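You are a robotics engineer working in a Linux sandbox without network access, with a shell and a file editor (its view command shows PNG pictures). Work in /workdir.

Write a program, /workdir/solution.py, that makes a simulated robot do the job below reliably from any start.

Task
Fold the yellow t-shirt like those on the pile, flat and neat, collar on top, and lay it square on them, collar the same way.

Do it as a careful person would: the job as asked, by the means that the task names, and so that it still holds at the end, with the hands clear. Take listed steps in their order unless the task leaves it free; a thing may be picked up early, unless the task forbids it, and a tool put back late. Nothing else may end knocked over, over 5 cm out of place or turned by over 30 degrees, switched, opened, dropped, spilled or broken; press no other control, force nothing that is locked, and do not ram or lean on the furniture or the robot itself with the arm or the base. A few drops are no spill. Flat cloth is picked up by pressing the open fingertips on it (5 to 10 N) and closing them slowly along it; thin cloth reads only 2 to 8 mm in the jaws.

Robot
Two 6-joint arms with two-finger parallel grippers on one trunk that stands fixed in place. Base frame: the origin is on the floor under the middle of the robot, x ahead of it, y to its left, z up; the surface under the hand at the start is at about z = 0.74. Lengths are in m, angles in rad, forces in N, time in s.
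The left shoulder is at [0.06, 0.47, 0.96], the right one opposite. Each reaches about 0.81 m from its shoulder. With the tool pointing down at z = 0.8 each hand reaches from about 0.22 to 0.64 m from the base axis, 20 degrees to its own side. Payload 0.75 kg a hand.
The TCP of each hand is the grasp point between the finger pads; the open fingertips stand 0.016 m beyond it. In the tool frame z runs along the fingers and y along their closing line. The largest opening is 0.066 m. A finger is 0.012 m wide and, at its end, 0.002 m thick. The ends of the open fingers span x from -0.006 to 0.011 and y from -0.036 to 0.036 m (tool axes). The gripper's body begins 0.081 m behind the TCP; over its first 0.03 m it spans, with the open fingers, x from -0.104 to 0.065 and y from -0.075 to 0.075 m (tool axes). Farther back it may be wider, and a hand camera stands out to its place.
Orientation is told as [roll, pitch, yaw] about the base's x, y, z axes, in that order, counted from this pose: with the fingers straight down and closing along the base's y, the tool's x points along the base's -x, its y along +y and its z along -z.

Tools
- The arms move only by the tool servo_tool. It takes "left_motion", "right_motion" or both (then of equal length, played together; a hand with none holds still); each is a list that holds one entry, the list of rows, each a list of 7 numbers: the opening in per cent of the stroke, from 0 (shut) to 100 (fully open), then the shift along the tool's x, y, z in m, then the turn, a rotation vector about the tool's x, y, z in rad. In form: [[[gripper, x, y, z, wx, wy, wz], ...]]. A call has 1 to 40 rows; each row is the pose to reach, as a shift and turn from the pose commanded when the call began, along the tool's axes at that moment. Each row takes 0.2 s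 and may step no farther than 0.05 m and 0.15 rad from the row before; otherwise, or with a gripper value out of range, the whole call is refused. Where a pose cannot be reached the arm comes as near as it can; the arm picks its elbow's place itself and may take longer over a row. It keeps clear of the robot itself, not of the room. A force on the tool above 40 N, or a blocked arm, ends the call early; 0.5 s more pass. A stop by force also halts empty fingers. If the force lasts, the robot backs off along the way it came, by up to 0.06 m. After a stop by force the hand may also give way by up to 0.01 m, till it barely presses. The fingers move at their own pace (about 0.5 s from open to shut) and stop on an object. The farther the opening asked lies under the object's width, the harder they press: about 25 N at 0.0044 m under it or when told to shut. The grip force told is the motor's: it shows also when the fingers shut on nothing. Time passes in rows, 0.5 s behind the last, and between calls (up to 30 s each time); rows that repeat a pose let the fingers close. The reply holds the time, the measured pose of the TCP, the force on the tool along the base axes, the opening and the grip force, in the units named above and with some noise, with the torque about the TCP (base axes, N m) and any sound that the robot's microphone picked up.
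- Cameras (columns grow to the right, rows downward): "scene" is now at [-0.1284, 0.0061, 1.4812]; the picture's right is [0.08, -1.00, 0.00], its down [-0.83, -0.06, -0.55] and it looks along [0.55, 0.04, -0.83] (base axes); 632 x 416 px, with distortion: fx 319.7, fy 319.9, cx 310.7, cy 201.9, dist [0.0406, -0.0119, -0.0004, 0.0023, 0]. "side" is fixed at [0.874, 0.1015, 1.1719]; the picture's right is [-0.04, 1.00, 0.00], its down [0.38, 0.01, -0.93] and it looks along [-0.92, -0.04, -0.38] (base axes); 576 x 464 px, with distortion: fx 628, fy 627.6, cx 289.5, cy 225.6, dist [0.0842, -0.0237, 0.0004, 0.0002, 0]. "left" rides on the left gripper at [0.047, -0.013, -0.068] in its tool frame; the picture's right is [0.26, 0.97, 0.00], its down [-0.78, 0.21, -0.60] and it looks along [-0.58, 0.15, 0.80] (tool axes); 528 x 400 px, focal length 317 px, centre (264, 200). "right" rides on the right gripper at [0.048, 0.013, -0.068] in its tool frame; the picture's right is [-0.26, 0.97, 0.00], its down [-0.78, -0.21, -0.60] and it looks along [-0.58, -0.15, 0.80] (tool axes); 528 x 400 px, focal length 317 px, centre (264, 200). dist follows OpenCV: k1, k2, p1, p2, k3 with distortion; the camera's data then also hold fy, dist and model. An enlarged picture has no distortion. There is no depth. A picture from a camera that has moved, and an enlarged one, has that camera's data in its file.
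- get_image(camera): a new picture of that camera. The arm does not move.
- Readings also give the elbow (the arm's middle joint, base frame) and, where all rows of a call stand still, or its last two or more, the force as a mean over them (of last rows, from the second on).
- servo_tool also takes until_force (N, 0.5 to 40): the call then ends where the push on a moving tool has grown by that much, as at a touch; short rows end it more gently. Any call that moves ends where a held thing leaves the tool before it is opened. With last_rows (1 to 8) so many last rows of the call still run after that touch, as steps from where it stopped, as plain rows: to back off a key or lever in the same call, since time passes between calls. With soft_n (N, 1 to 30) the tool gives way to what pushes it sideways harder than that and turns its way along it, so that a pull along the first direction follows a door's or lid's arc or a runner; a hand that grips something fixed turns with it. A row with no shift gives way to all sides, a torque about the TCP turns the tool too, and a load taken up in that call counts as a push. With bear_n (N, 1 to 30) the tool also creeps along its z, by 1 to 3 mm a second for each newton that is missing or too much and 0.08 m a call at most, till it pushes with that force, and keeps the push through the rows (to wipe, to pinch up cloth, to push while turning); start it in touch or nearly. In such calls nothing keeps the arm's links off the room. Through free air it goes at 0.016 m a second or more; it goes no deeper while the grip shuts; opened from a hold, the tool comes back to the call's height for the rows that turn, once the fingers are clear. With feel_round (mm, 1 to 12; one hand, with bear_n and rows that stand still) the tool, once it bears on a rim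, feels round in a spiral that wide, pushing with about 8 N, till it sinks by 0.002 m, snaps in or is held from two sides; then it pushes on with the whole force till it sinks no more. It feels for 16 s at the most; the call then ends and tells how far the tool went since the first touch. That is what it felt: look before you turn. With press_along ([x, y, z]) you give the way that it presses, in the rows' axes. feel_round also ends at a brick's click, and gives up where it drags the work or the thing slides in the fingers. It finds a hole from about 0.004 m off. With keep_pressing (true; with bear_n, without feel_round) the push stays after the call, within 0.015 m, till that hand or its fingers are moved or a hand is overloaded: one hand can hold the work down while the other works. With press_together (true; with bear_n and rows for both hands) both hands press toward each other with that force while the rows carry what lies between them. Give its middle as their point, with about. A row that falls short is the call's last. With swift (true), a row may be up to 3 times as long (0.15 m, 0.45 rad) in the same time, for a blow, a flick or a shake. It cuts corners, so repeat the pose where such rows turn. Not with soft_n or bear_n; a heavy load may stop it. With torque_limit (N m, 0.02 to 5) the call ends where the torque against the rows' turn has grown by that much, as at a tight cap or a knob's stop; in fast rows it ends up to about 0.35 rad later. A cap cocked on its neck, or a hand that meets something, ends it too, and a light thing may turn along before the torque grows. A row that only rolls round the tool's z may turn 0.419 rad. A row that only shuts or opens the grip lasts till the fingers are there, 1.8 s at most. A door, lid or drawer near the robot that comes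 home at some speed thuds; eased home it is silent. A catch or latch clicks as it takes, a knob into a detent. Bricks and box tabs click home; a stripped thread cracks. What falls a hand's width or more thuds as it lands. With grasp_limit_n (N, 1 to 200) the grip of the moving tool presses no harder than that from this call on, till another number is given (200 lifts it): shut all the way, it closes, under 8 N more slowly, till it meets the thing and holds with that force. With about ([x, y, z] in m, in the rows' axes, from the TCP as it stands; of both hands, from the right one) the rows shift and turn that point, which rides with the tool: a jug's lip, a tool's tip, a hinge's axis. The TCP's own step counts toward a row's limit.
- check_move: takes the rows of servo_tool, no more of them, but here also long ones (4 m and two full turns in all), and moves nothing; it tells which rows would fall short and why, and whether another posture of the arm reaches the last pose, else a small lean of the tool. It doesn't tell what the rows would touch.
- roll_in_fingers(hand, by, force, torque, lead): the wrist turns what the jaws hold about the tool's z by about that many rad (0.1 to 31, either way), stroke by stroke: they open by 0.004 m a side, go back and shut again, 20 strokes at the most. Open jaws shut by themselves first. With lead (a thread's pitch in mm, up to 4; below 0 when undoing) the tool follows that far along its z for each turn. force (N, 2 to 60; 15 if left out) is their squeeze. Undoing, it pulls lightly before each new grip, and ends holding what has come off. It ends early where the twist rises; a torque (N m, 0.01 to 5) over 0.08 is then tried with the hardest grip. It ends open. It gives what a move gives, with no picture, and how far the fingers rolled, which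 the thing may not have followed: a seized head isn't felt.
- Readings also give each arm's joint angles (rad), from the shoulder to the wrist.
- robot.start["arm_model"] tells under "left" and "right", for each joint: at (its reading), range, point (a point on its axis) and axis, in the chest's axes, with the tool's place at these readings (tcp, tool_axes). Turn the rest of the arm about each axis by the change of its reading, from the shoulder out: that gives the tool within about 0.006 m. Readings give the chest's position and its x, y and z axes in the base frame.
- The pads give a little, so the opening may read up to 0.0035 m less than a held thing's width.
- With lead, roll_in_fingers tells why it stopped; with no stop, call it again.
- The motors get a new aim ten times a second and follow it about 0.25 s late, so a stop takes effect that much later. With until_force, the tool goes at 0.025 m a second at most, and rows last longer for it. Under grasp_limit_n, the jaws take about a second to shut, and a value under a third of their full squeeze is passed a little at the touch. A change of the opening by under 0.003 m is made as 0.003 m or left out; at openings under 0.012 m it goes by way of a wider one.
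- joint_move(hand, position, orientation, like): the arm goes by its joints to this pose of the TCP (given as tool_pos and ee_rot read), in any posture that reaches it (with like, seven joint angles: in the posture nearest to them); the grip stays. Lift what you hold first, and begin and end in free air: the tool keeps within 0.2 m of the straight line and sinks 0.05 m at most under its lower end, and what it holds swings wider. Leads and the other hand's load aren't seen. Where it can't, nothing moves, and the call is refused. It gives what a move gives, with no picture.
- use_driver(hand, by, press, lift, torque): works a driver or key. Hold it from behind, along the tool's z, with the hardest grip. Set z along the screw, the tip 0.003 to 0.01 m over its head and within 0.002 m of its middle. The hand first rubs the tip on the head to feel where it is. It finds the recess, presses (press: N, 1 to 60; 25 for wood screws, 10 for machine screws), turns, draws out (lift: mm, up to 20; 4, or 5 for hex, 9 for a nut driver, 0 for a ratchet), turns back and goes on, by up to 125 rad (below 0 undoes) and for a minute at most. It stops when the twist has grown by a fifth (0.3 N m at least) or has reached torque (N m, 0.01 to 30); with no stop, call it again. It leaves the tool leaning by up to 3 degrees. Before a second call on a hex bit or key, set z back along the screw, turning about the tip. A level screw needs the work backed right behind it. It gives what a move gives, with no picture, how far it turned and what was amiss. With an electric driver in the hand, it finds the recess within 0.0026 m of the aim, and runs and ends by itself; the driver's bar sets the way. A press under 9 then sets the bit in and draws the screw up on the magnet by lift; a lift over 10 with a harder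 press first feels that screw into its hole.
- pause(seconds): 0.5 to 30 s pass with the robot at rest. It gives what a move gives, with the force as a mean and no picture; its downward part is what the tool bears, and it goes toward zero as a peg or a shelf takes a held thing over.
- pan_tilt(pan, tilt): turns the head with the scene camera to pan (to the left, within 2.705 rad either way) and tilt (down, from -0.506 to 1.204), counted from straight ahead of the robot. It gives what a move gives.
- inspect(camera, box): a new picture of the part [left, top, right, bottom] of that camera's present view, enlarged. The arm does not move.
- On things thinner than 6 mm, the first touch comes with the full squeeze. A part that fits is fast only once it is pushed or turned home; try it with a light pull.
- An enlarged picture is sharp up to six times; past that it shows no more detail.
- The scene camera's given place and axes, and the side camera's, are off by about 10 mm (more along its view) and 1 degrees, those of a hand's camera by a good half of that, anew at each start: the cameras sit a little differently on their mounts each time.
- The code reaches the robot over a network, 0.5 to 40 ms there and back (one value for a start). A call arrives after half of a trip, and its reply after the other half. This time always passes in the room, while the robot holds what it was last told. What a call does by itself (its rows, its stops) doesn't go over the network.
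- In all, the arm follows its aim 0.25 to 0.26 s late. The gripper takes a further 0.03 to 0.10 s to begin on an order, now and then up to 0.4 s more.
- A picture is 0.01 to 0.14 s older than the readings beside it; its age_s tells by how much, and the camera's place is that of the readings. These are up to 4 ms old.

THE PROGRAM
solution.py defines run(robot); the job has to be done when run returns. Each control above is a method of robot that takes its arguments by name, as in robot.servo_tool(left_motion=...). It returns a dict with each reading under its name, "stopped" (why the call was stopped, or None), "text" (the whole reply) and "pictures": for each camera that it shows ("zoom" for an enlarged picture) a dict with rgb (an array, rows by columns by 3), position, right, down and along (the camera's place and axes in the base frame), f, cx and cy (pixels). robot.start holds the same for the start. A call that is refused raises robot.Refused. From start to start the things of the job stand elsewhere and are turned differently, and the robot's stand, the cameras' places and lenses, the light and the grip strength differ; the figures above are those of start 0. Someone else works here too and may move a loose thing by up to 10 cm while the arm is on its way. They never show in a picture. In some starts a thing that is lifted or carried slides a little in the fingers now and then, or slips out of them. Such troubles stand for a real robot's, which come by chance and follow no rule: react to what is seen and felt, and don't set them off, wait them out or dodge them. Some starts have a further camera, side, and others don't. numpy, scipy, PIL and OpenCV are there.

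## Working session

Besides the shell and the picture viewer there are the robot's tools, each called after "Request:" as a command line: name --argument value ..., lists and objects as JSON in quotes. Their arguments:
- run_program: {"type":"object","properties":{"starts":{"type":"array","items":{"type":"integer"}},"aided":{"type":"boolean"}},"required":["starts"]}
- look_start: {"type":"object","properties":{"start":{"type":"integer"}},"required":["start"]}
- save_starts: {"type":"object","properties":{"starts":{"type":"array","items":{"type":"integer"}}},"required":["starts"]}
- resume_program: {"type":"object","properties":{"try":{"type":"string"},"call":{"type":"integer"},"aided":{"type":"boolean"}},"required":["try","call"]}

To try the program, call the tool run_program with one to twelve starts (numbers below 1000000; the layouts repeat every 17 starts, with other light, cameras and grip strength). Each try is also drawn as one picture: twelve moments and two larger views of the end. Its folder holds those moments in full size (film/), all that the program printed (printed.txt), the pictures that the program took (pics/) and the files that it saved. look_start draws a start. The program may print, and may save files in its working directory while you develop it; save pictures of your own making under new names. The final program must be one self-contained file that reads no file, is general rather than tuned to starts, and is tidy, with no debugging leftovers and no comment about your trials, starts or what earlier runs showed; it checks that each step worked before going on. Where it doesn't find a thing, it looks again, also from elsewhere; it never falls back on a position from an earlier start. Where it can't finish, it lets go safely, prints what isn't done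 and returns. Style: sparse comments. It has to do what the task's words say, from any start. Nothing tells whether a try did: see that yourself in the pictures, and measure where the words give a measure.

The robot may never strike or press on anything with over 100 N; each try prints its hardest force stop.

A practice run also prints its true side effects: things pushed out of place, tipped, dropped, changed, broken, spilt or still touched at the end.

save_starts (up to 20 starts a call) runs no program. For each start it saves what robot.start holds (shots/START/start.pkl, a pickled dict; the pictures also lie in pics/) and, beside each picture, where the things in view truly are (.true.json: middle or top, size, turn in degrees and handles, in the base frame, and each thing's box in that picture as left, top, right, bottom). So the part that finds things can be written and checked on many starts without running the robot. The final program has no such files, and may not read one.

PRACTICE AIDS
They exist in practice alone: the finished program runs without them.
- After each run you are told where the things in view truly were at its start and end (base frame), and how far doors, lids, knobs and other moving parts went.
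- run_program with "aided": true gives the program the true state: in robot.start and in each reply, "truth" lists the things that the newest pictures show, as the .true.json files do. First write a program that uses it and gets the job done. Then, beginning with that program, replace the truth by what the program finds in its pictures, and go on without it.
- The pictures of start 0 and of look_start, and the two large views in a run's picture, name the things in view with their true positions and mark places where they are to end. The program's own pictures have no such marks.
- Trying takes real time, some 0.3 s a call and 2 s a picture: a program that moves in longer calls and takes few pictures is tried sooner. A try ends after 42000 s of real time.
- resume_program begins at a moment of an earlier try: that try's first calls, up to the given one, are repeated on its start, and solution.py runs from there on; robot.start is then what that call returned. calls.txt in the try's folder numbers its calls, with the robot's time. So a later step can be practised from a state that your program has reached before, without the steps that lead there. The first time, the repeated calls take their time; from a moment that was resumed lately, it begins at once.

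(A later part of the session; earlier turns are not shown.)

View /workdir/dev/s.png

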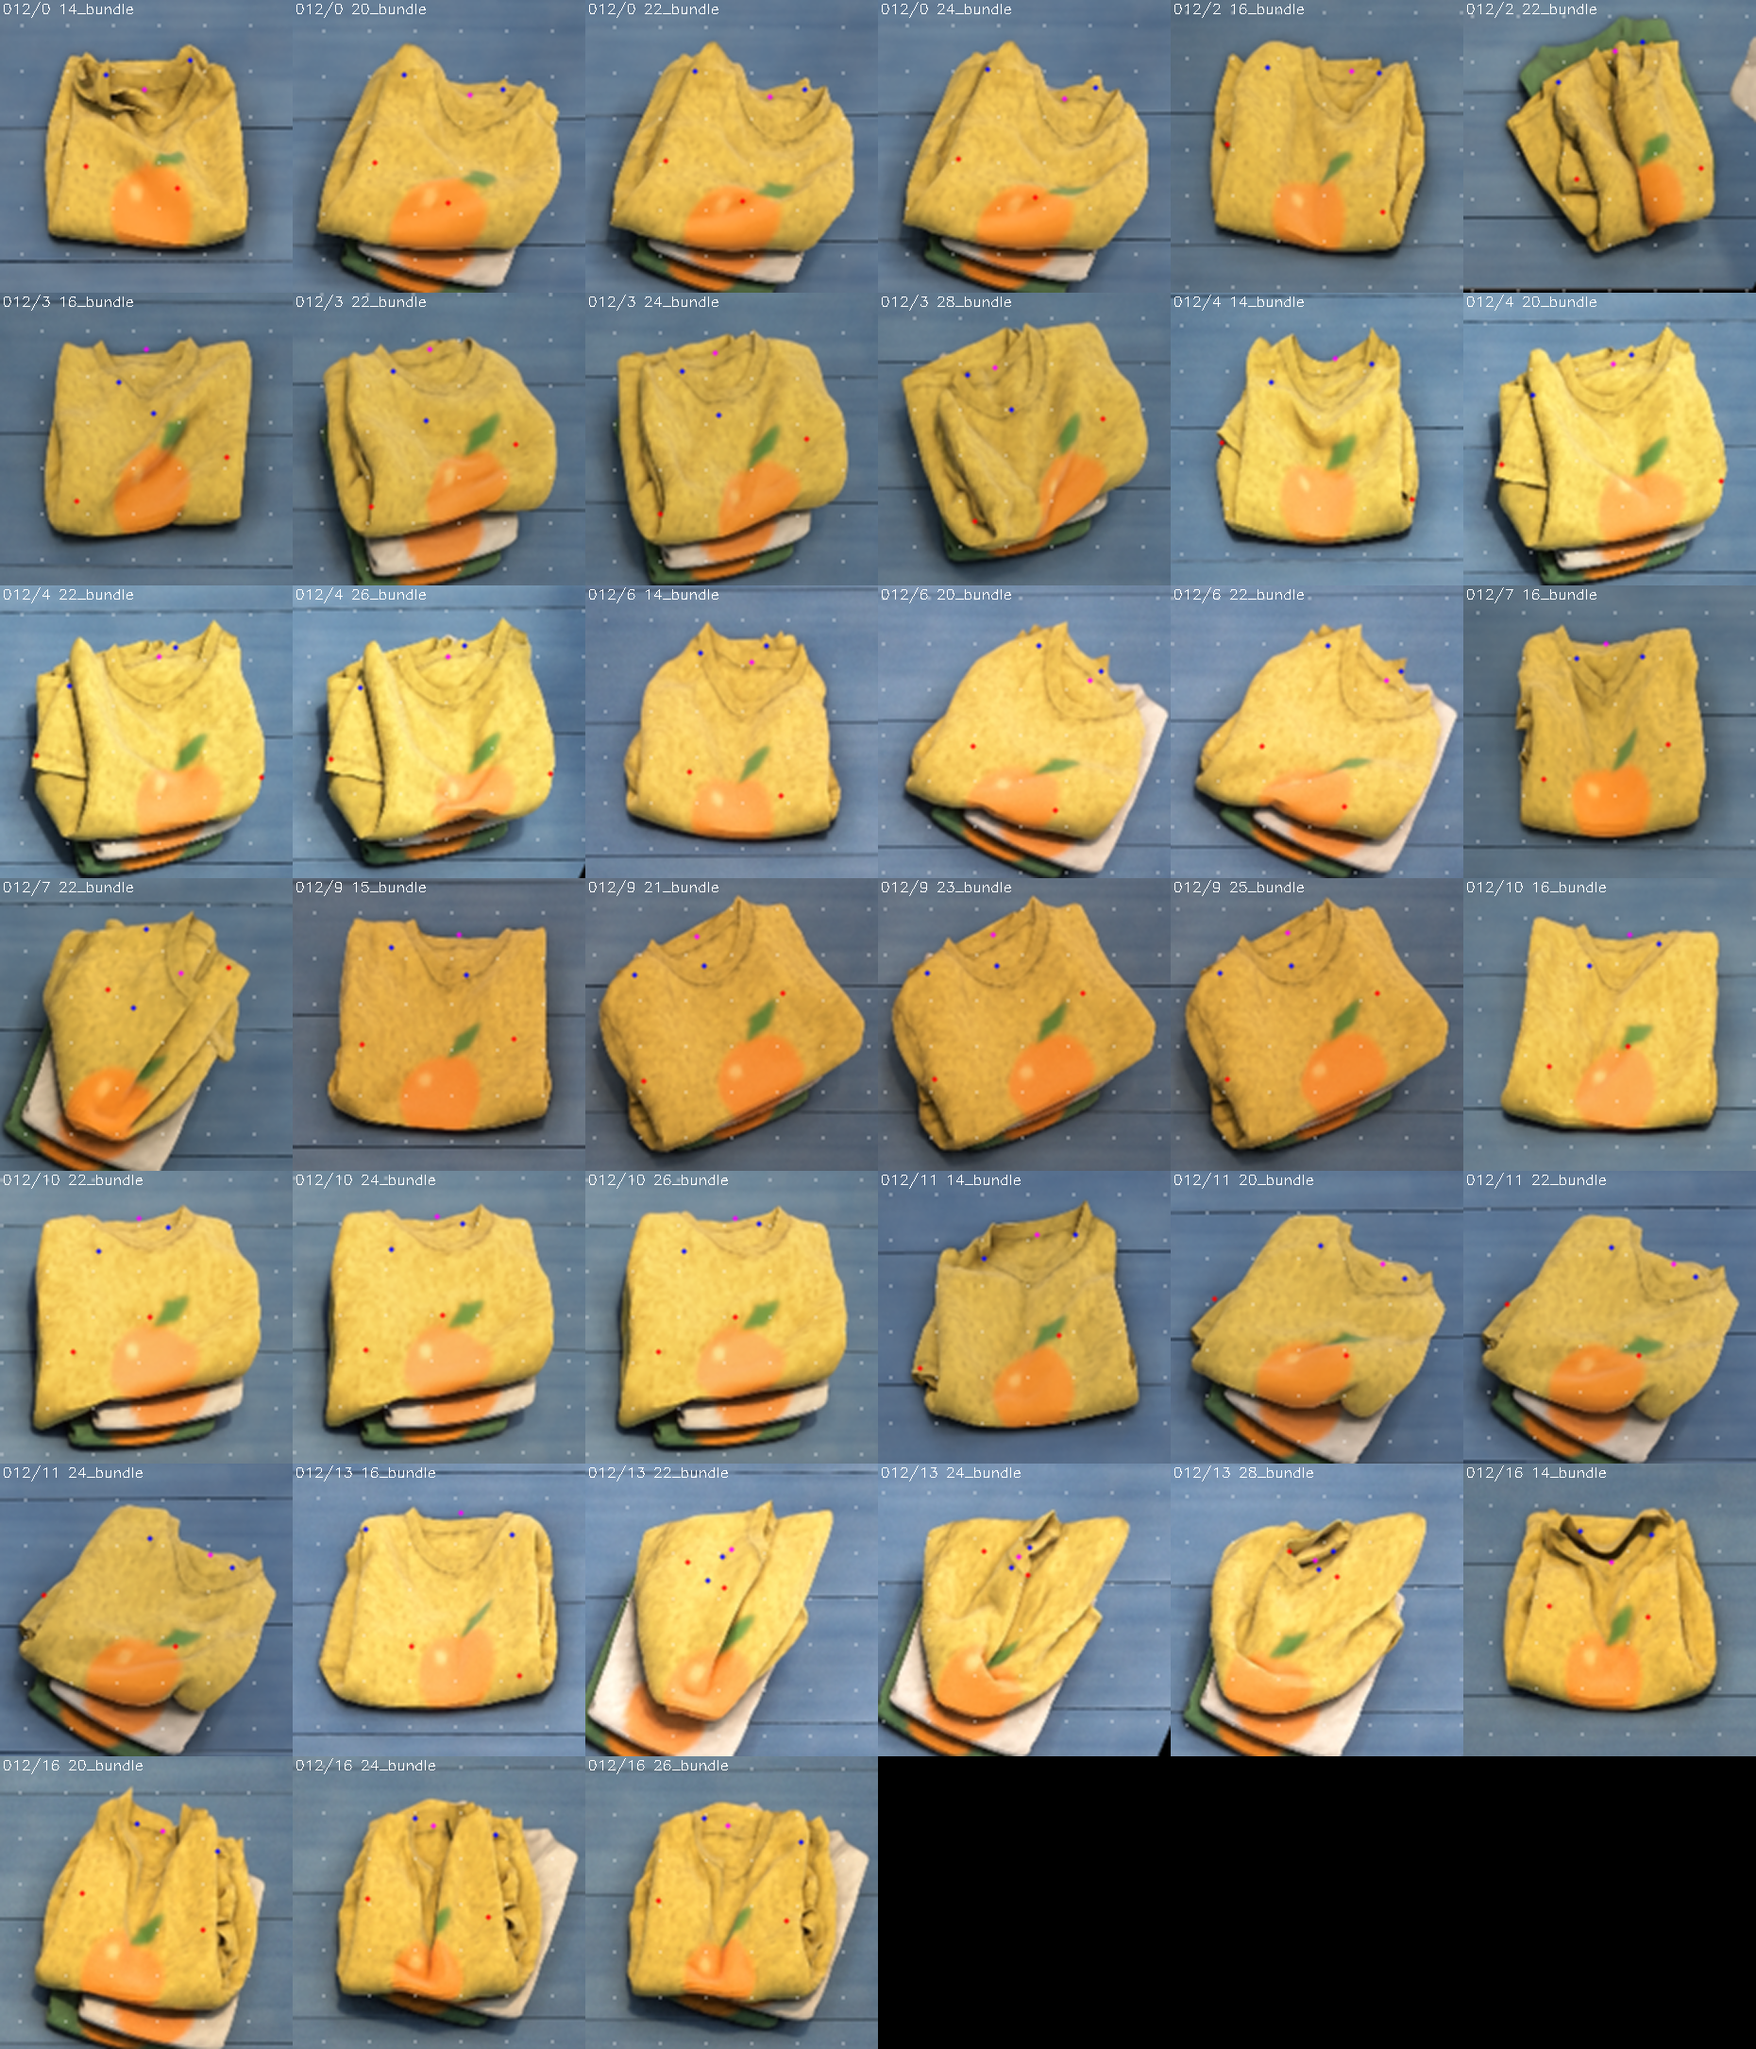

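```bash
cd /workdir/runs; for k in 0 2 3 4 5 6 7 9 10 11 13 16; do echo "=== $k"; grep -E "^(pile|bundle|tow|miss|hem end|FAILED|setback|STOP|LOST|PARK|flat score|print share|\[|   profile|   flap|   set down|calibration)" 012_start$k/log.txt | cut -c1-170; done | head -420
```

```text
=== 0
calibration [1.7 0.9 1.  1.7 1.3 0.7 1.9 3.7] [ 18.   9. -15.  -4.   1. -17.  -1.   3.   0.  -5.]
pile [ 0.50169274 -0.39633572] -11.50478206707716 [0.22065037 0.1825293 ]
[]
['ends']
['ends', 'pair']
print share 0.0
flat score 0.73 yoke 0.99 [0.243 0.011] 178
   set down left off [1. 0.] z 0.7677
   set down right off [2. 2.] z 0.7723
   profile left [152, 189, 197, 199, 148, 138, 123, 113]
   profile right [127, 194, 213, 213, 189, 130, 114, 95]
   flap from -0.145 0.191 at [-0.146 -0.06 ] edge 0.109
   set down left off [3. 0.] z 0.7675
   profile left [95, 94, 89, 92, 99, 105, 110, 111]
   profile right [129, 194, 213, 213, 189, 130, 114, 95]
   flap from -0.144 0.206 at [-0.144  0.044] edge 0.104
   set down right off [ 1. -1.] z 0.7712
   profile left [93, 92, 89, 92, 101, 105, 110, 111]
   profile right [92, 98, 103, 107, 107, 106, 100, 85]
hem end -0.415 [ 0.658 -0.001] goal [0.618 0.008] from [0.274 0.016] margin 0.062 span 0.143
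   set down left off [ 0. -2.] z 0.7777
   set down right off [-0.  4.] z 0.7846
bundle [0.566 0.013] -1 [0.217 0.221] on pile [-0.026  0.412] 12
tow [ 0.002 -0.077] cost 0.01 to -13 want -13 tip [ 0.002 -0.063]
   set down right off [-1.  4.] z 0.8035
bundle [ 0.512 -0.384] -12 [0.219 0.247] on pile [0.007 0.014] 1
miss 0.018 []
bundle [ 0.508 -0.388] -14 [0.219 0.25 ] on pile [0.004 0.008] -1
miss 0.013 []
bundle [ 0.505 -0.389] -16 [0.219 0.249] on pile [0.002 0.006] -3
=== 2
calibration [ 3.3  0.2  1.   0.4  1.7  0.8 32. ] [ -4.   9.  16.  -9. -23.  -2.  -1.  -3.   1.   2.]
pile [ 0.42899946 -0.35557709] 23.4456434359031 [0.22008437 0.18192996]
[]
['ends']
['ends', 'pair']
print share 0.0
flat score 0.7 yoke 0.98 [0.243 0.032] 176
   set down left off [ 0. -2.] z 0.7657
   set down right off [0. 2.] z 0.764
   profile left [150, 170, 172, 171, 128, 120, 116, 114]
   profile right [142, 194, 200, 194, 132, 120, 109, 97]
   flap from -0.119 0.166 at [-0.118 -0.075] edge 0.121
   set down left off [-0. -1.] z 0.7677
   profile left [86, 92, 92, 97, 103, 111, 115, 116]
   profile right [142, 196, 200, 194, 134, 120, 109, 97]
   flap from -0.125 0.19 at [-0.126  0.059] edge 0.092
   set down right off [1. 4.] z 0.7723
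   profile left [86, 92, 92, 97, 103, 111, 115, 116]
   profile right [86, 90, 94, 95, 101, 103, 105, 103]
hem end -0.422 [ 0.664 -0.001] goal [0.611 0.009] from [0.305 0.028] margin 0.075 span 0.147
   set down left off [-0. -3.] z 0.7857
   set down right off [0. 0.] z 0.7795
bundle [0.552 0.007] -6 [0.218 0.232] on pile [0.246 0.293] -27
tow [-0.081 -0.077] cost 0.11 to 22 want 21 tip [-0.078 -0.073]
   set down right off [2. 4.] z 0.8047
bundle [ 0.358 -0.363] 27 [0.215 0.202] on pile [-0.069  0.017] 6
miss 0.089 [(np.float64(0.05), 14), (np.float64(0.08), 12), (np.float64(0.17), 10), (np.float64(0.18), 16)]
STOP t=141.0 real=5337 stopped in row 5 (right hand): the force on the tool passed its limit at 42 N (the readings are from after the stop); the commanded pose is now the
FAILED a move was stopped
=== 3
calibration [ 2.1  6.4  0.2  1.1  1.4  1.2  0.9 51.9] [-0.  4. 15. -9.  6.  0. -0. -1.  0.  1.]
pile [ 0.46924215 -0.31808218] 14.27831871380992 [0.22028485 0.18255808]
[]
['ends']
['ends', 'pair']
print share 0.0
flat score 0.67 yoke 0.97 [0.253 0.006] 179
   set down left off [0. 0.] z 0.7669
   set down right off [1. 3.] z 0.7653
   profile left [147, 184, 193, 196, 136, 118, 99, 88]
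   profile right [136, 185, 189, 186, 151, 138, 118, 99]
   flap from -0.152 0.181 at [-0.152 -0.07 ] edge 0.124
   set down left off [2. 3.] z 0.7672
   profile left [99, 97, 92, 94, 99, 103, 103, 96]
   profile right [136, 185, 189, 186, 151, 138, 118, 99]
   flap from -0.122 0.175 at [-0.123  0.075] edge 0.111
   set down right off [1. 1.] z 0.7688
   profile left [97, 97, 91, 94, 99, 102, 101, 92]
   profile right [99, 101, 101, 107, 108, 108, 106, 97]
hem end -0.419 [ 0.672 -0.004] goal [ 0.638 -0.011] from [0.296 0.004] margin 0.056 span 0.165
   set down left off [ 2. -1.] z 0.791
   set down right off [-2.  3.] z 0.7826
bundle [ 0.582 -0.016] 2 [0.211 0.227] on pile [0.183 0.265] -13
tow [-0.053 -0.077] cost 0.01 to 15 want 14 tip [-0.058 -0.062]
   set down right off [-1.  2.] z 0.8019
bundle [ 0.496 -0.329] 9 [0.205 0.246] on pile [ 0.023 -0.017] -5
miss 0.038 [(np.float64(0.02), 19), (np.float64(0.07), 17), (np.float64(0.12), 15), (np.float64(0.15), 13)]
bundle [ 0.488 -0.327] 11 [0.216 0.246] on pile [ 0.015 -0.013] -3
miss 0.026 [(np.float64(0.03), 19), (np.float64(0.06), 17), (np.float64(0.09), 15), (np.float64(0.11), 13)]
tow [-0.094  0.07 ] cost 0.03 to 13 want 14 tip [-0.079  0.069]
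   set down right off [1. 2.] z 0.8046
bundle [ 0.477 -0.324] 21 [0.224 0.246] on pile [ 0.006 -0.008] 7
=== 4
calibration [1.3 0.3 1.3 0.3 1.  1. ] [-5.  8. -3. 19.  1. -6. -0. -0.  1. -0.]
pile [ 0.40983079 -0.3940526 ] 14.27831871380992 [0.21968552 0.1847519 ]
[]
['ends']
['ends', 'pair']
print share 0.0
flat score 0.68 yoke 0.99 [0.25  0.006] 178
   set down left off [ 1. -3.] z 0.7674
   set down right off [0. 2.] z 0.7656
   profile left [147, 183, 190, 186, 141, 125, 114, 93]
   profile right [136, 181, 182, 187, 148, 125, 115, 100]
   flap from -0.128 0.185 at [-0.128 -0.065] edge 0.093
   set down left off [ 1. -5.] z 0.7729
   profile left [91, 92, 91, 97, 102, 108, 110, 101]
   profile right [136, 181, 182, 187, 148, 125, 115, 100]
   flap from -0.151 0.175 at [-0.151  0.077] edge 0.111
   set down right off [ 2. -0.] z 0.7681
   profile left [89, 90, 91, 97, 102, 108, 109, 101]
   profile right [88, 90, 89, 90, 97, 99, 103, 90]
hem end -0.418 [ 0.668 -0.005] goal [ 0.637 -0.001] from [0.273 0.006] margin 0.053 span 0.141
   set down left off [ 1. -3.] z 0.7795
   set down right off [1. 2.] z 0.7798
bundle [0.575 0.004] 4 [0.225 0.217] on pile [0.258 0.345] -11
tow [-0.088 -0.073] cost 0.09 to 15 want 14 tip [-0.079 -0.064]
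   set down right off [0. 2.] z 0.8027
bundle [ 0.42  -0.381] 11 [0.219 0.248] on pile [0.013 0.01 ] -3
miss 0.023 [(np.float64(0.02), 13), (np.float64(0.6), 15), (np.float64(1.53), 17), (np.float64(2.21), 19)]
bundle [ 0.417 -0.384] 9 [0.216 0.25 ] on pile [0.01  0.008] -5
miss 0.026 [(np.float64(1.18), 15), (np.float64(1.91), 17), (np.float64(2.41), 19)]
tow [-0.094  0.   ] cost 1.22 to 15 want 14 tip [-0.081 -0.   ]
   set down right off [ 3. 13.] z 0.815
bundle [ 0.415 -0.388] 12 [0.212 0.248] on pile [0.006 0.005] -2
=== 5
calibration [0.6 3.2 0.1 0.4 0.3 1.4 1.3 1.9] [ 16. -10.   3. -19.  23. -14.  -2.   1.   1.  -1.]
pile [ 0.38945613 -0.49892517] -16.661402223254562 [0.21839947 0.18656146]
[]
['ends']
['ends', 'pair']
print share 0.0
flat score 0.73 yoke 0.97 [0.255 0.013] 178
   set down left off [-1. -2.] z 0.7688
   set down right off [-1.  1.] z 0.7692
   profile left [147, 191, 207, 171, 137, 121, 103, 83]
   profile right [126, 188, 196, 193, 186, 120, 104, 88]
   flap from -0.118 0.193 at [-0.117 -0.056] edge 0.102
   set down left off [-1.  2.] z 0.7694
   profile left [99, 101, 100, 105, 108, 101, 91, 83]
   profile right [126, 188, 196, 193, 186, 122, 104, 88]
   flap from -0.131 0.189 at [-0.131  0.061] edge 0.09
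   set down right off [1. 4.] z 0.7723
   profile left [95, 99, 101, 107, 108, 101, 91, 83]
   profile right [81, 88, 94, 98, 106, 111, 110, 102]
STOP t=119.3 real=3252 stopped in row 4 (right hand): the force on the tool passed its limit at 40 N (the readings are from after the stop); the commanded pose is now the
FAILED a move was stopped
=== 6
calibration [ 1.3  1.1  0.   1.2  2.5  0.9 47.   1.1] [13.  0. -7. 12. -2. 15. -1.  0.  0. -0.]
pile [ 0.39623422 -0.38120246] -23.536895764824447 [0.21901272 0.18115262]
[]
['ends']
['ends', 'pair']
print share 0.0
flat score 0.69 yoke 0.98 [0.249 0.013] 178
   set down left off [-1. -2.] z 0.7698
   set down right off [-3. -0.] z 0.7678
   profile left [132, 178, 199, 195, 143, 124, 102, 75]
   profile right [129, 183, 189, 184, 128, 109, 91, 72]
   flap from -0.136 0.186 at [-0.134 -0.065] edge 0.112
   set down left off [2. 1.] z 0.7689
   profile left [96, 102, 103, 109, 110, 110, 106, 87]
   profile right [133, 185, 189, 184, 130, 109, 91, 70]
   flap from -0.123 0.175 at [-0.124  0.074] edge 0.114
   set down right off [ 2. -0.] z 0.7703
   profile left [94, 102, 103, 109, 110, 110, 106, 87]
   profile right [95, 100, 102, 104, 102, 99, 87, 76]
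hem end -0.423 [ 0.672 -0.   ] goal [0.64  0.001] from [0.272 0.011] margin 0.054 span 0.15
   set down left off [ 1. -2.] z 0.7773
   set down right off [1. 4.] z 0.7802
bundle [0.576 0.011] 0 [0.224 0.23 ] on pile [0.013 0.432] 23
tow [-0.009 -0.079] cost 0.03 to -22 want -23 tip [-0.011 -0.071]
   set down right off [1. 2.] z 0.8025
bundle [ 0.398 -0.371] -27 [0.232 0.231] on pile [-0.002  0.011] -4
miss 0.024 []
bundle [ 0.398 -0.372] -26 [0.23  0.234] on pile [-0.002  0.009] -3
miss 0.021 []
=== 7
calibration [1.1 0.2 0.7 0.4 0.6 0.5 1.9 0.7] [-10.  -2.  13.  25.  10.  -5.   1.   0.  -1.  -0.]
pile [ 0.38847376 -0.46441834] -24.10985355995526 [0.21780289 0.18297694]
[]
['ends']
['ends', 'pair']
print share 0.0
flat score 0.69 yoke 0.99 [0.247 0.004] 180
   set down left off [-1. -1.] z 0.7671
   set down right off [-2.  2.] z 0.7692
   profile left [137, 194, 196, 196, 178, 136, 116, 88]
   profile right [126, 183, 187, 177, 125, 107, 91, 75]
   flap from -0.146 0.189 at [-0.146 -0.061] edge 0.104
   set down left off [0. 0.] z 0.7687
   profile left [85, 88, 84, 82, 90, 92, 90, 90]
   profile right [126, 181, 187, 177, 125, 107, 91, 75]
   flap from -0.125 0.18 at [-0.124  0.068] edge 0.098
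   set down right off [ 0. -1.] z 0.7688
   profile left [83, 86, 84, 82, 90, 92, 90, 90]
   profile right [90, 95, 99, 99, 95, 89, 81, 75]
hem end -0.421 [0.668 0.003] goal [0.599 0.004] from [0.325 0.   ] margin 0.091 span 0.148
   set down left off [-1. -1.] z 0.7807
   set down right off [-0.  1.] z 0.7812
bundle [0.569 0.006] 3 [0.225 0.203] on pile [-0.022  0.503] 27
   set down right off [1. 2.] z 0.8032
bundle [ 0.419 -0.482] 2 [0.231 0.219] on pile [ 0.035 -0.004] 25
miss 0.098 [(np.float64(0.35), 2), (np.float64(0.52), 17), (np.float64(0.61), 19), (np.float64(0.72), 0)]
STOP t=158.3 real=6128 stopped in row 3 (right hand): the force on the tool passed its limit at 56 N (the readings are from after the stop); the commanded pose is now the
FAILED a move was stopped
=== 9
calibration [0.9 1.4 0.5 0.6 0.3 0.4 3.1 2.6] [ 26.   2. -24.   4.   7.   8.  -0.  -2.  -0.   2.]
pile [ 0.38496544 -0.29419022] 24.018601231033937 [0.2196448  0.18231434]
[]
['ends']
print share 0.0
flat score 0.71 yoke 0.97 [0.255 0.039] 175
   set down left off [ 0. -0.] z 0.7633
   set down right off [-1.  1.] z 0.7741
   profile left [130, 193, 207, 199, 146, 130, 113, 89]
   profile right [161, 201, 200, 195, 139, 130, 113, 101]
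   flap from -0.138 0.19 at [-0.139 -0.061] edge 0.122
   set down left off [3. 2.] z 0.766
   profile left [104, 106, 105, 107, 114, 115, 109, 95]
   profile right [161, 201, 200, 195, 141, 130, 113, 101]
   flap from -0.109 0.187 at [-0.109  0.062] edge 0.114
   set down right off [1. 0.] z 0.7698
   profile left [104, 106, 106, 107, 114, 115, 109, 95]
   profile right [99, 100, 104, 105, 106, 110, 109, 99]
hem end -0.425 [0.678 0.   ] goal [0.648 0.001] from [0.294 0.037] margin 0.052 span 0.172
   set down left off [ 1. -0.] z 0.7914
   set down right off [-3.  2.] z 0.7839
bundle [0.575 0.009] -4 [0.226 0.239] on pile [0.295 0.202] -27
tow [-0.084 -0.079] cost 0.02 to 23 want 23 tip [-0.079 -0.073]
   set down right off [-2.  2.] z 0.8027
bundle [ 0.378 -0.287] 28 [0.214 0.275] on pile [-0.004  0.009] 5
miss 0.027 [(np.float64(2.25), 18)]
bundle [ 0.378 -0.289] 26 [0.215 0.274] on pile [-0.004  0.007] 2
miss 0.019 []
bundle [ 0.377 -0.288] 27 [0.213 0.274] on pile [-0.005  0.009] 4
=== 10
calibration [0.9 2.5 0.5 1.4 0.6 1.  1.  2.8] [  0.  -4.   5.  -0.  13. -17.   0.   1.  -0.  -1.]
pile [ 0.50090944 -0.36349092] 7.975782967370872 [0.21846795 0.1831205 ]
[]
['ends']
['ends', 'pair']
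print share 0.0
flat score 0.7 yoke 0.99 [0.253 0.023] 176
   set down left off [ 0. -1.] z 0.7649
   set down right off [-0.  1.] z 0.7667
   profile left [157, 185, 195, 169, 136, 118, 108, 102]
   profile right [133, 196, 204, 202, 196, 142, 122, 102]
   flap from -0.115 0.185 at [-0.113 -0.067] edge 0.105
   set down left off [2. 0.] z 0.7682
   profile left [99, 102, 103, 106, 112, 112, 108, 102]
   profile right [133, 194, 203, 202, 196, 142, 122, 102]
   flap from -0.142 0.197 at [-0.141  0.052] edge 0.126
   set down right off [1. 1.] z 0.7695
   profile left [99, 102, 103, 106, 112, 113, 108, 102]
   profile right [101, 102, 103, 105, 105, 103, 102, 88]
hem end -0.424 [ 0.676 -0.01 ] goal [ 0.643 -0.003] from [0.295 0.019] margin 0.055 span 0.169
   set down left off [3. 0.] z 0.7928
   set down right off [-2.  2.] z 0.783
bundle [ 0.579 -0.001] -6 [0.227 0.229] on pile [0.124 0.35 ] -14
tow [-0.021 -0.083] cost 0.02 to 8 want 7 tip [-0.024 -0.079]
   set down right off [-1.  5.] z 0.8007
bundle [ 0.507 -0.352] 8 [0.221 0.259] on pile [0.008 0.011] 0
miss 0.014 []
bundle [ 0.505 -0.354] 5 [0.225 0.254] on pile [0.006 0.008] -2
miss 0.016 []
bundle [ 0.505 -0.355] 5 [0.225 0.253] on pile [0.005 0.008] -3
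=== 11
calibration [2.1 2.1 0.7 1.5 1.7 1.  2. ] [-8.  3.  9.  7. -0.  6. -0.  0.  1. -0.]
pile [ 0.46362407 -0.38712005] -28.120558125871035 [0.21937342 0.18146177]
[]
['ends']
['ends', 'pair']
print share 0.0
flat score 0.71 yoke 0.98 [0.247 0.007] 179
   set down left off [1. 0.] z 0.7693
   set down right off [-2.  1.] z 0.7699
   profile left [138, 175, 175, 164, 131, 117, 108, 95]
   profile right [130, 188, 196, 191, 172, 117, 103, 84]
   flap from -0.119 0.157 at [-0.12  -0.076] edge 0.109
   set down left off [2. 1.] z 0.7686
   profile left [96, 97, 104, 107, 112, 115, 110, 97]
   profile right [132, 190, 196, 191, 170, 117, 103, 84]
   flap from -0.124 0.179 at [-0.123  0.07 ] edge 0.115
   set down right off [ 2. -1.] z 0.7688
   profile left [96, 97, 104, 107, 112, 115, 112, 97]
   profile right [96, 100, 103, 108, 110, 105, 101, 84]
hem end -0.419 [ 0.666 -0.003] goal [0.629 0.   ] from [0.275 0.007] margin 0.059 span 0.156
   set down left off [ 1. -3.] z 0.7791
   set down right off [-1.  3.] z 0.7772
bundle [0.562 0.006] 4 [0.232 0.241] on pile [-0.094  0.395] 31
tow [ 0.017 -0.081] cost 0.01 to -28 want -28 tip [ 0.014 -0.074]
   set down right off [-2.  4.] z 0.8024
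bundle [ 0.474 -0.373] -33 [0.222 0.229] on pile [0.003 0.018] -5
miss 0.033 []
bundle [ 0.47  -0.386] -32 [0.222 0.232] on pile [0.005 0.004] -4
miss 0.017 []
bundle [ 0.469 -0.387] -32 [0.222 0.233] on pile [0.005 0.003] -4
=== 13
calibration [0.2 2.1 0.4 0.7 0.5 0.9 0.8 2. ] [15. 17.  9.  0.  4. 23. -1.  1.  0. -1.]
pile [ 0.49644828 -0.37496321] -24.10985355995526 [0.21829065 0.18377333]
[]
['ends']
print share 0.0
flat score 0.69 yoke 0.93 [0.248 0.   ] -180
   set down left off [1. 1.] z 0.7601
   set down right off [-1.  2.] z 0.7673
   profile left [127, 205, 211, 189, 139, 127, 107, 91]
   profile right [146, 192, 192, 190, 140, 124, 106, 98]
   flap from -0.114 0.202 at [-0.115 -0.051] edge 0.103
   set down left off [1. 2.] z 0.766
   profile left [95, 101, 103, 107, 109, 121, 137, 141]
   profile right [146, 190, 190, 190, 140, 124, 106, 98]
   flap from -0.15 0.18 at [-0.148  0.07 ] edge 0.117
   set down right off [ 2. -0.] z 0.7698
   profile left [95, 101, 103, 107, 109, 121, 137, 141]
   profile right [90, 88, 88, 88, 94, 96, 100, 100]
   set down left off [2. 3.] z 0.7646
   profile left [103, 111, 115, 119, 123, 125, 125, 123]
   profile right [78, 82, 86, 90, 94, 98, 100, 100]
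hem end -0.428 [0.676 0.001] goal [0.609 0.006] from [0.324 0.014] margin 0.089 span 0.16
   set down left off [ 1. -1.] z 0.7808
   set down right off [-1.  3.] z 0.7818
bundle [0.575 0.015] -3 [0.216 0.255] on pile [-0.076  0.392] 20
   set down right off [0. 1.] z 0.8053
bundle [ 0.537 -0.412] -2 [0.228 0.209] on pile [ 0.052 -0.018] 21
miss 0.105 [(np.float64(0.13), 17), (np.float64(0.16), 15), (np.float64(0.17), 19), (np.float64(0.17), 0)]
bundle [ 0.522 -0.403] 0 [0.204 0.222] on pile [ 0.034 -0.015] 22
miss 0.091 [(np.float64(0.25), 2), (np.float64(0.25), 19), (np.float64(0.33), 0), (np.float64(0.34), 17)]
tow [-0.045  0.083] cost 0.25 to -8 want -22 tip [-0.05   0.073]
   set down right off [-0.  1.] z 0.8079
bundle [ 0.529 -0.39 ] -4 [0.213 0.225] on pile [0.036 0.   ] 19
=== 16
calibration [ 1.6  2.2  1.2  0.3  1.8  0.3 16.9  1.7] [18. -4.  1.  9. 18.  6. -1. -0.  0.  1.]
pile [ 0.4559979  -0.29375418] -10.931824271946324 [0.21713045 0.1818135 ]
[]
['ends']
print share 0.0
flat score 0.74 yoke 0.99 [0.248 0.047] 175
   set down left off [3. 0.] z 0.7616
   set down right off [-3.  3.] z 0.7709
   profile left [137, 192, 195, 190, 178, 133, 119, 113]
   profile right [141, 178, 177, 175, 124, 121, 117, 107]
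   flap from -0.123 0.187 at [-0.123 -0.065] edge 0.085
   set down left off [ 4. -4.] z 0.7705
   profile left [81, 85, 87, 92, 102, 108, 121, 123]
   profile right [141, 178, 177, 175, 124, 122, 117, 107]
   flap from -0.109 0.171 at [-0.11   0.076] edge 0.093
   set down right off [1. 4.] z 0.7724
   profile left [81, 83, 87, 92, 102, 108, 121, 123]
   profile right [83, 93, 109, 111, 110, 116, 117, 107]
   set down left off [3. 0.] z 0.7688
   profile left [83, 89, 93, 101, 108, 112, 113, 109]
   profile right [71, 85, 101, 105, 104, 110, 111, 103]
hem end -0.432 [0.679 0.01 ] goal [0.646 0.018] from [0.274 0.053] margin 0.056 span 0.116
   set down left off [4. 1.] z 0.7781
   set down right off [1. 3.] z 0.778
bundle [0.588 0.017] -4 [0.217 0.233] on pile [0.068 0.33 ] 7
tow [-0.021 -0.089] cost 0.01 to -12 want -12 tip [-0.02  -0.073]
   set down right off [-3.  4.] z 0.8019
bundle [ 0.475 -0.299] -15 [0.228 0.23 ] on pile [ 0.02  -0.002] -3
miss 0.023 [(np.float64(0.01), 17), (np.float64(0.02), 15), (np.float64(0.05), 13), (np.float64(0.07), 11)]
tow [-0.1    0.035] cost 0.01 to -11 want -12 tip [-0.083  0.035]
   set down right off [1. 3.] z 0.8053
bundle [ 0.451 -0.276] 2 [0.223 0.224] on pile [-0.008  0.016] 13
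miss 0.057 [(np.float64(0.22), 9), (np.float64(1.89), 16)]
bundle [ 0.453 -0.28 ] 0 [0.218 0.228] on pile [-0.006  0.013] 11
```

```bash
cd /workdir/dev; python3 big.py 012 '^v.*(laid|sides)_raw' 8 235
```

```text
(no output)
```

View /workdir/dev/s.png

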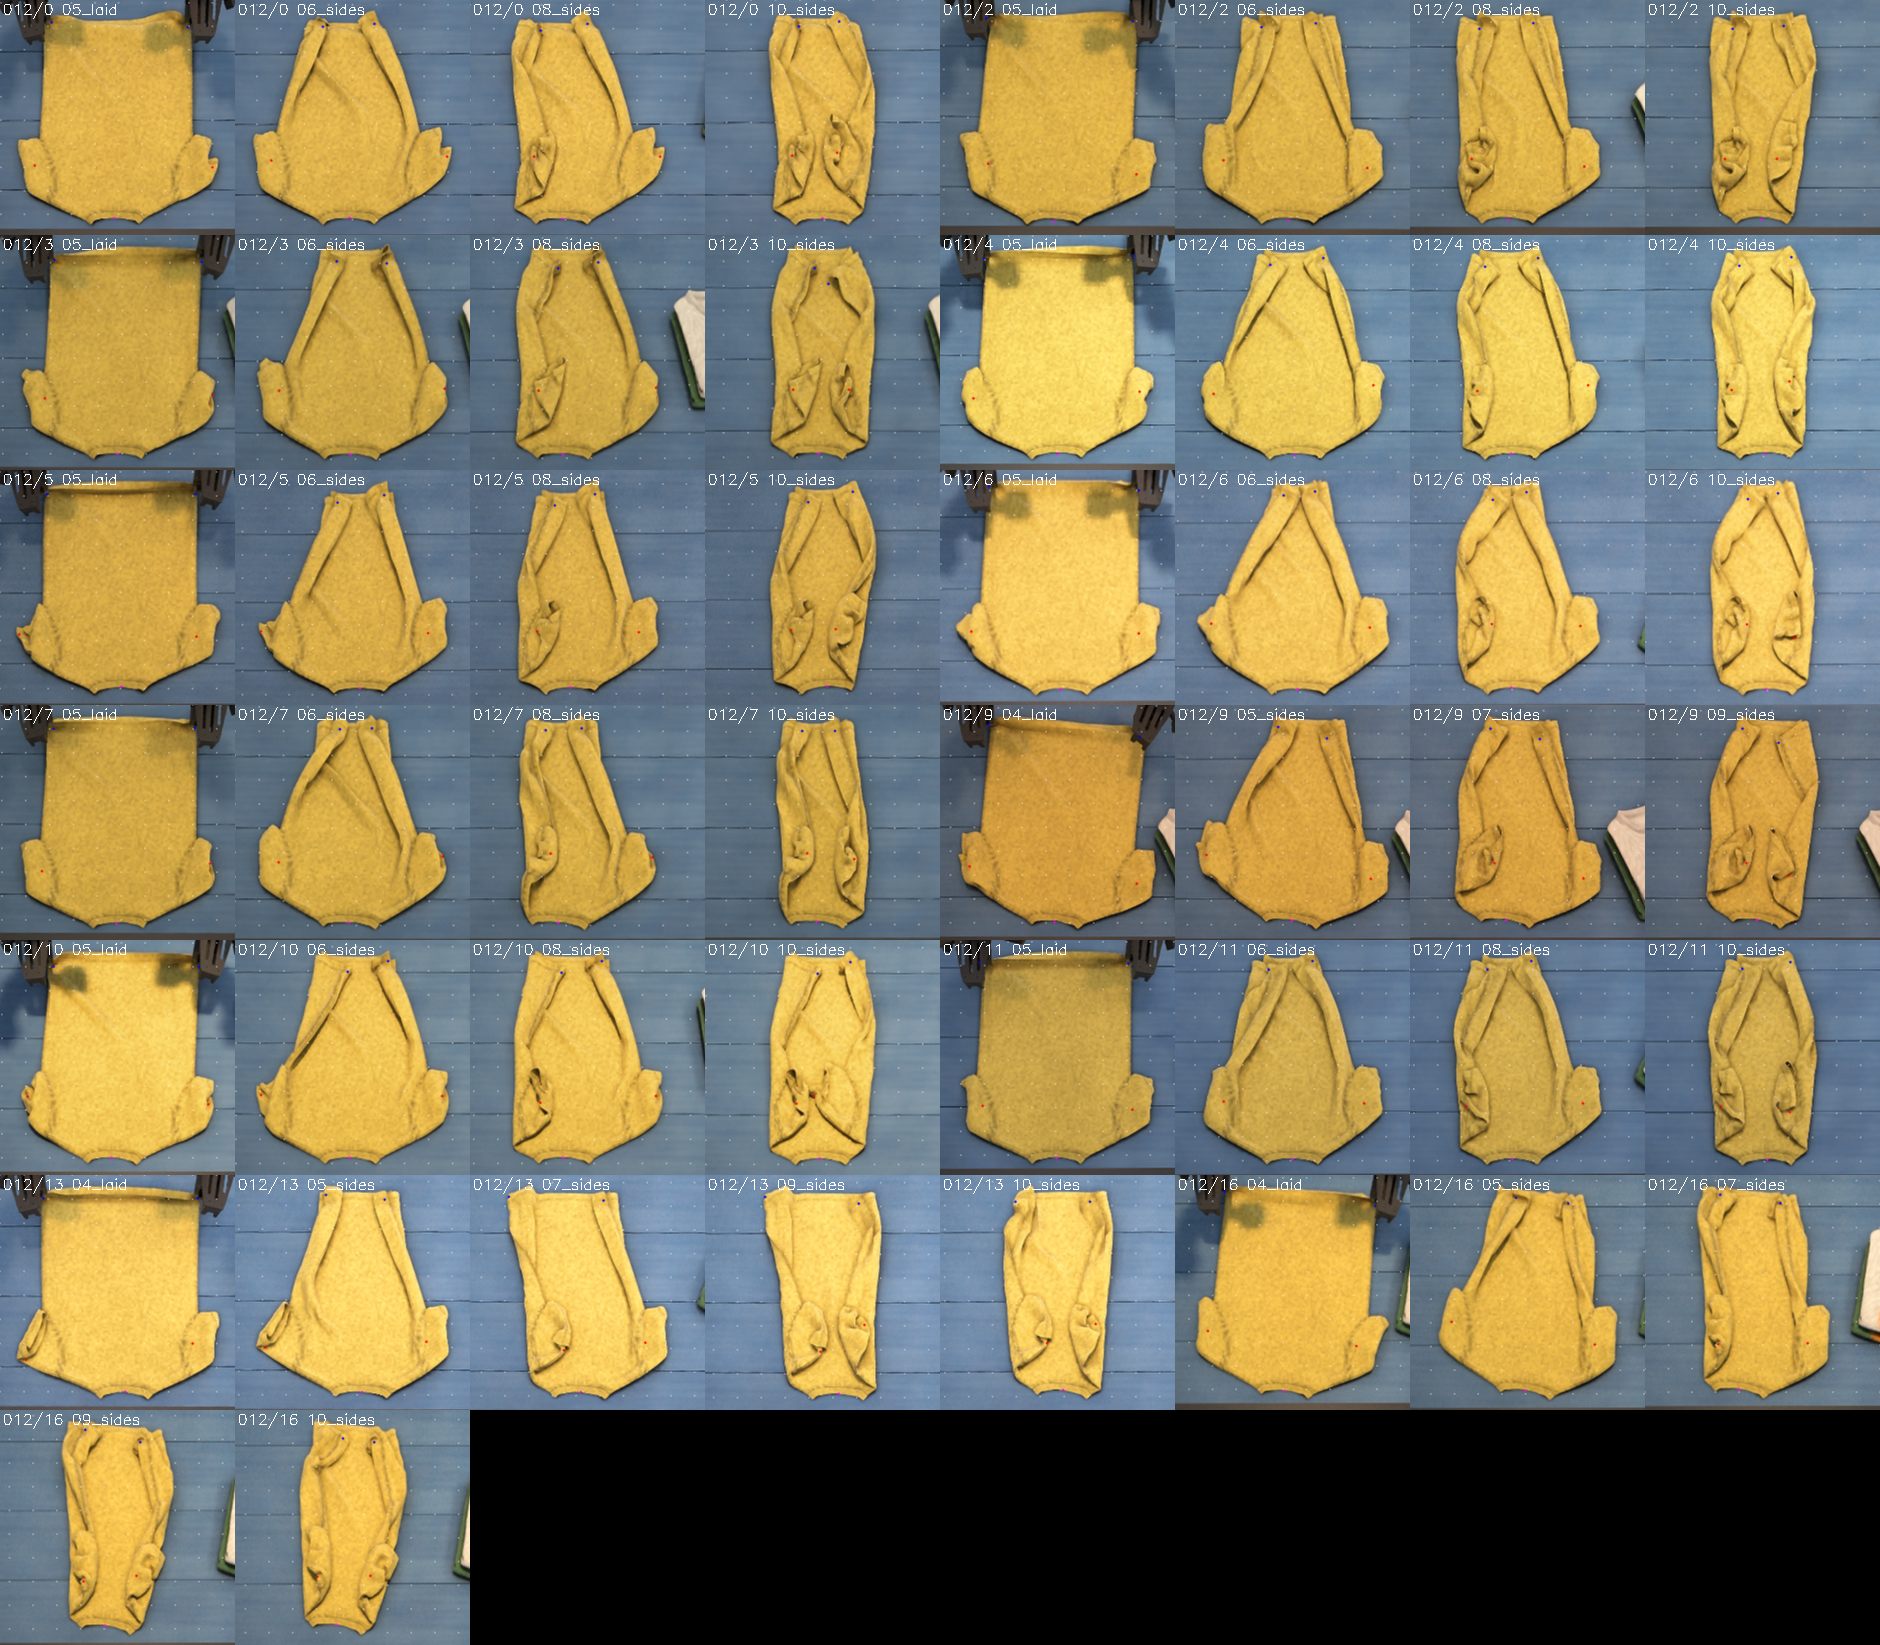

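```bash
cd /workdir/dev; python3 big.py 012 '(raised.jpg|landed|towing|bundle.jpg)' 8 235 3 9 10
```

```text
(no output)
```

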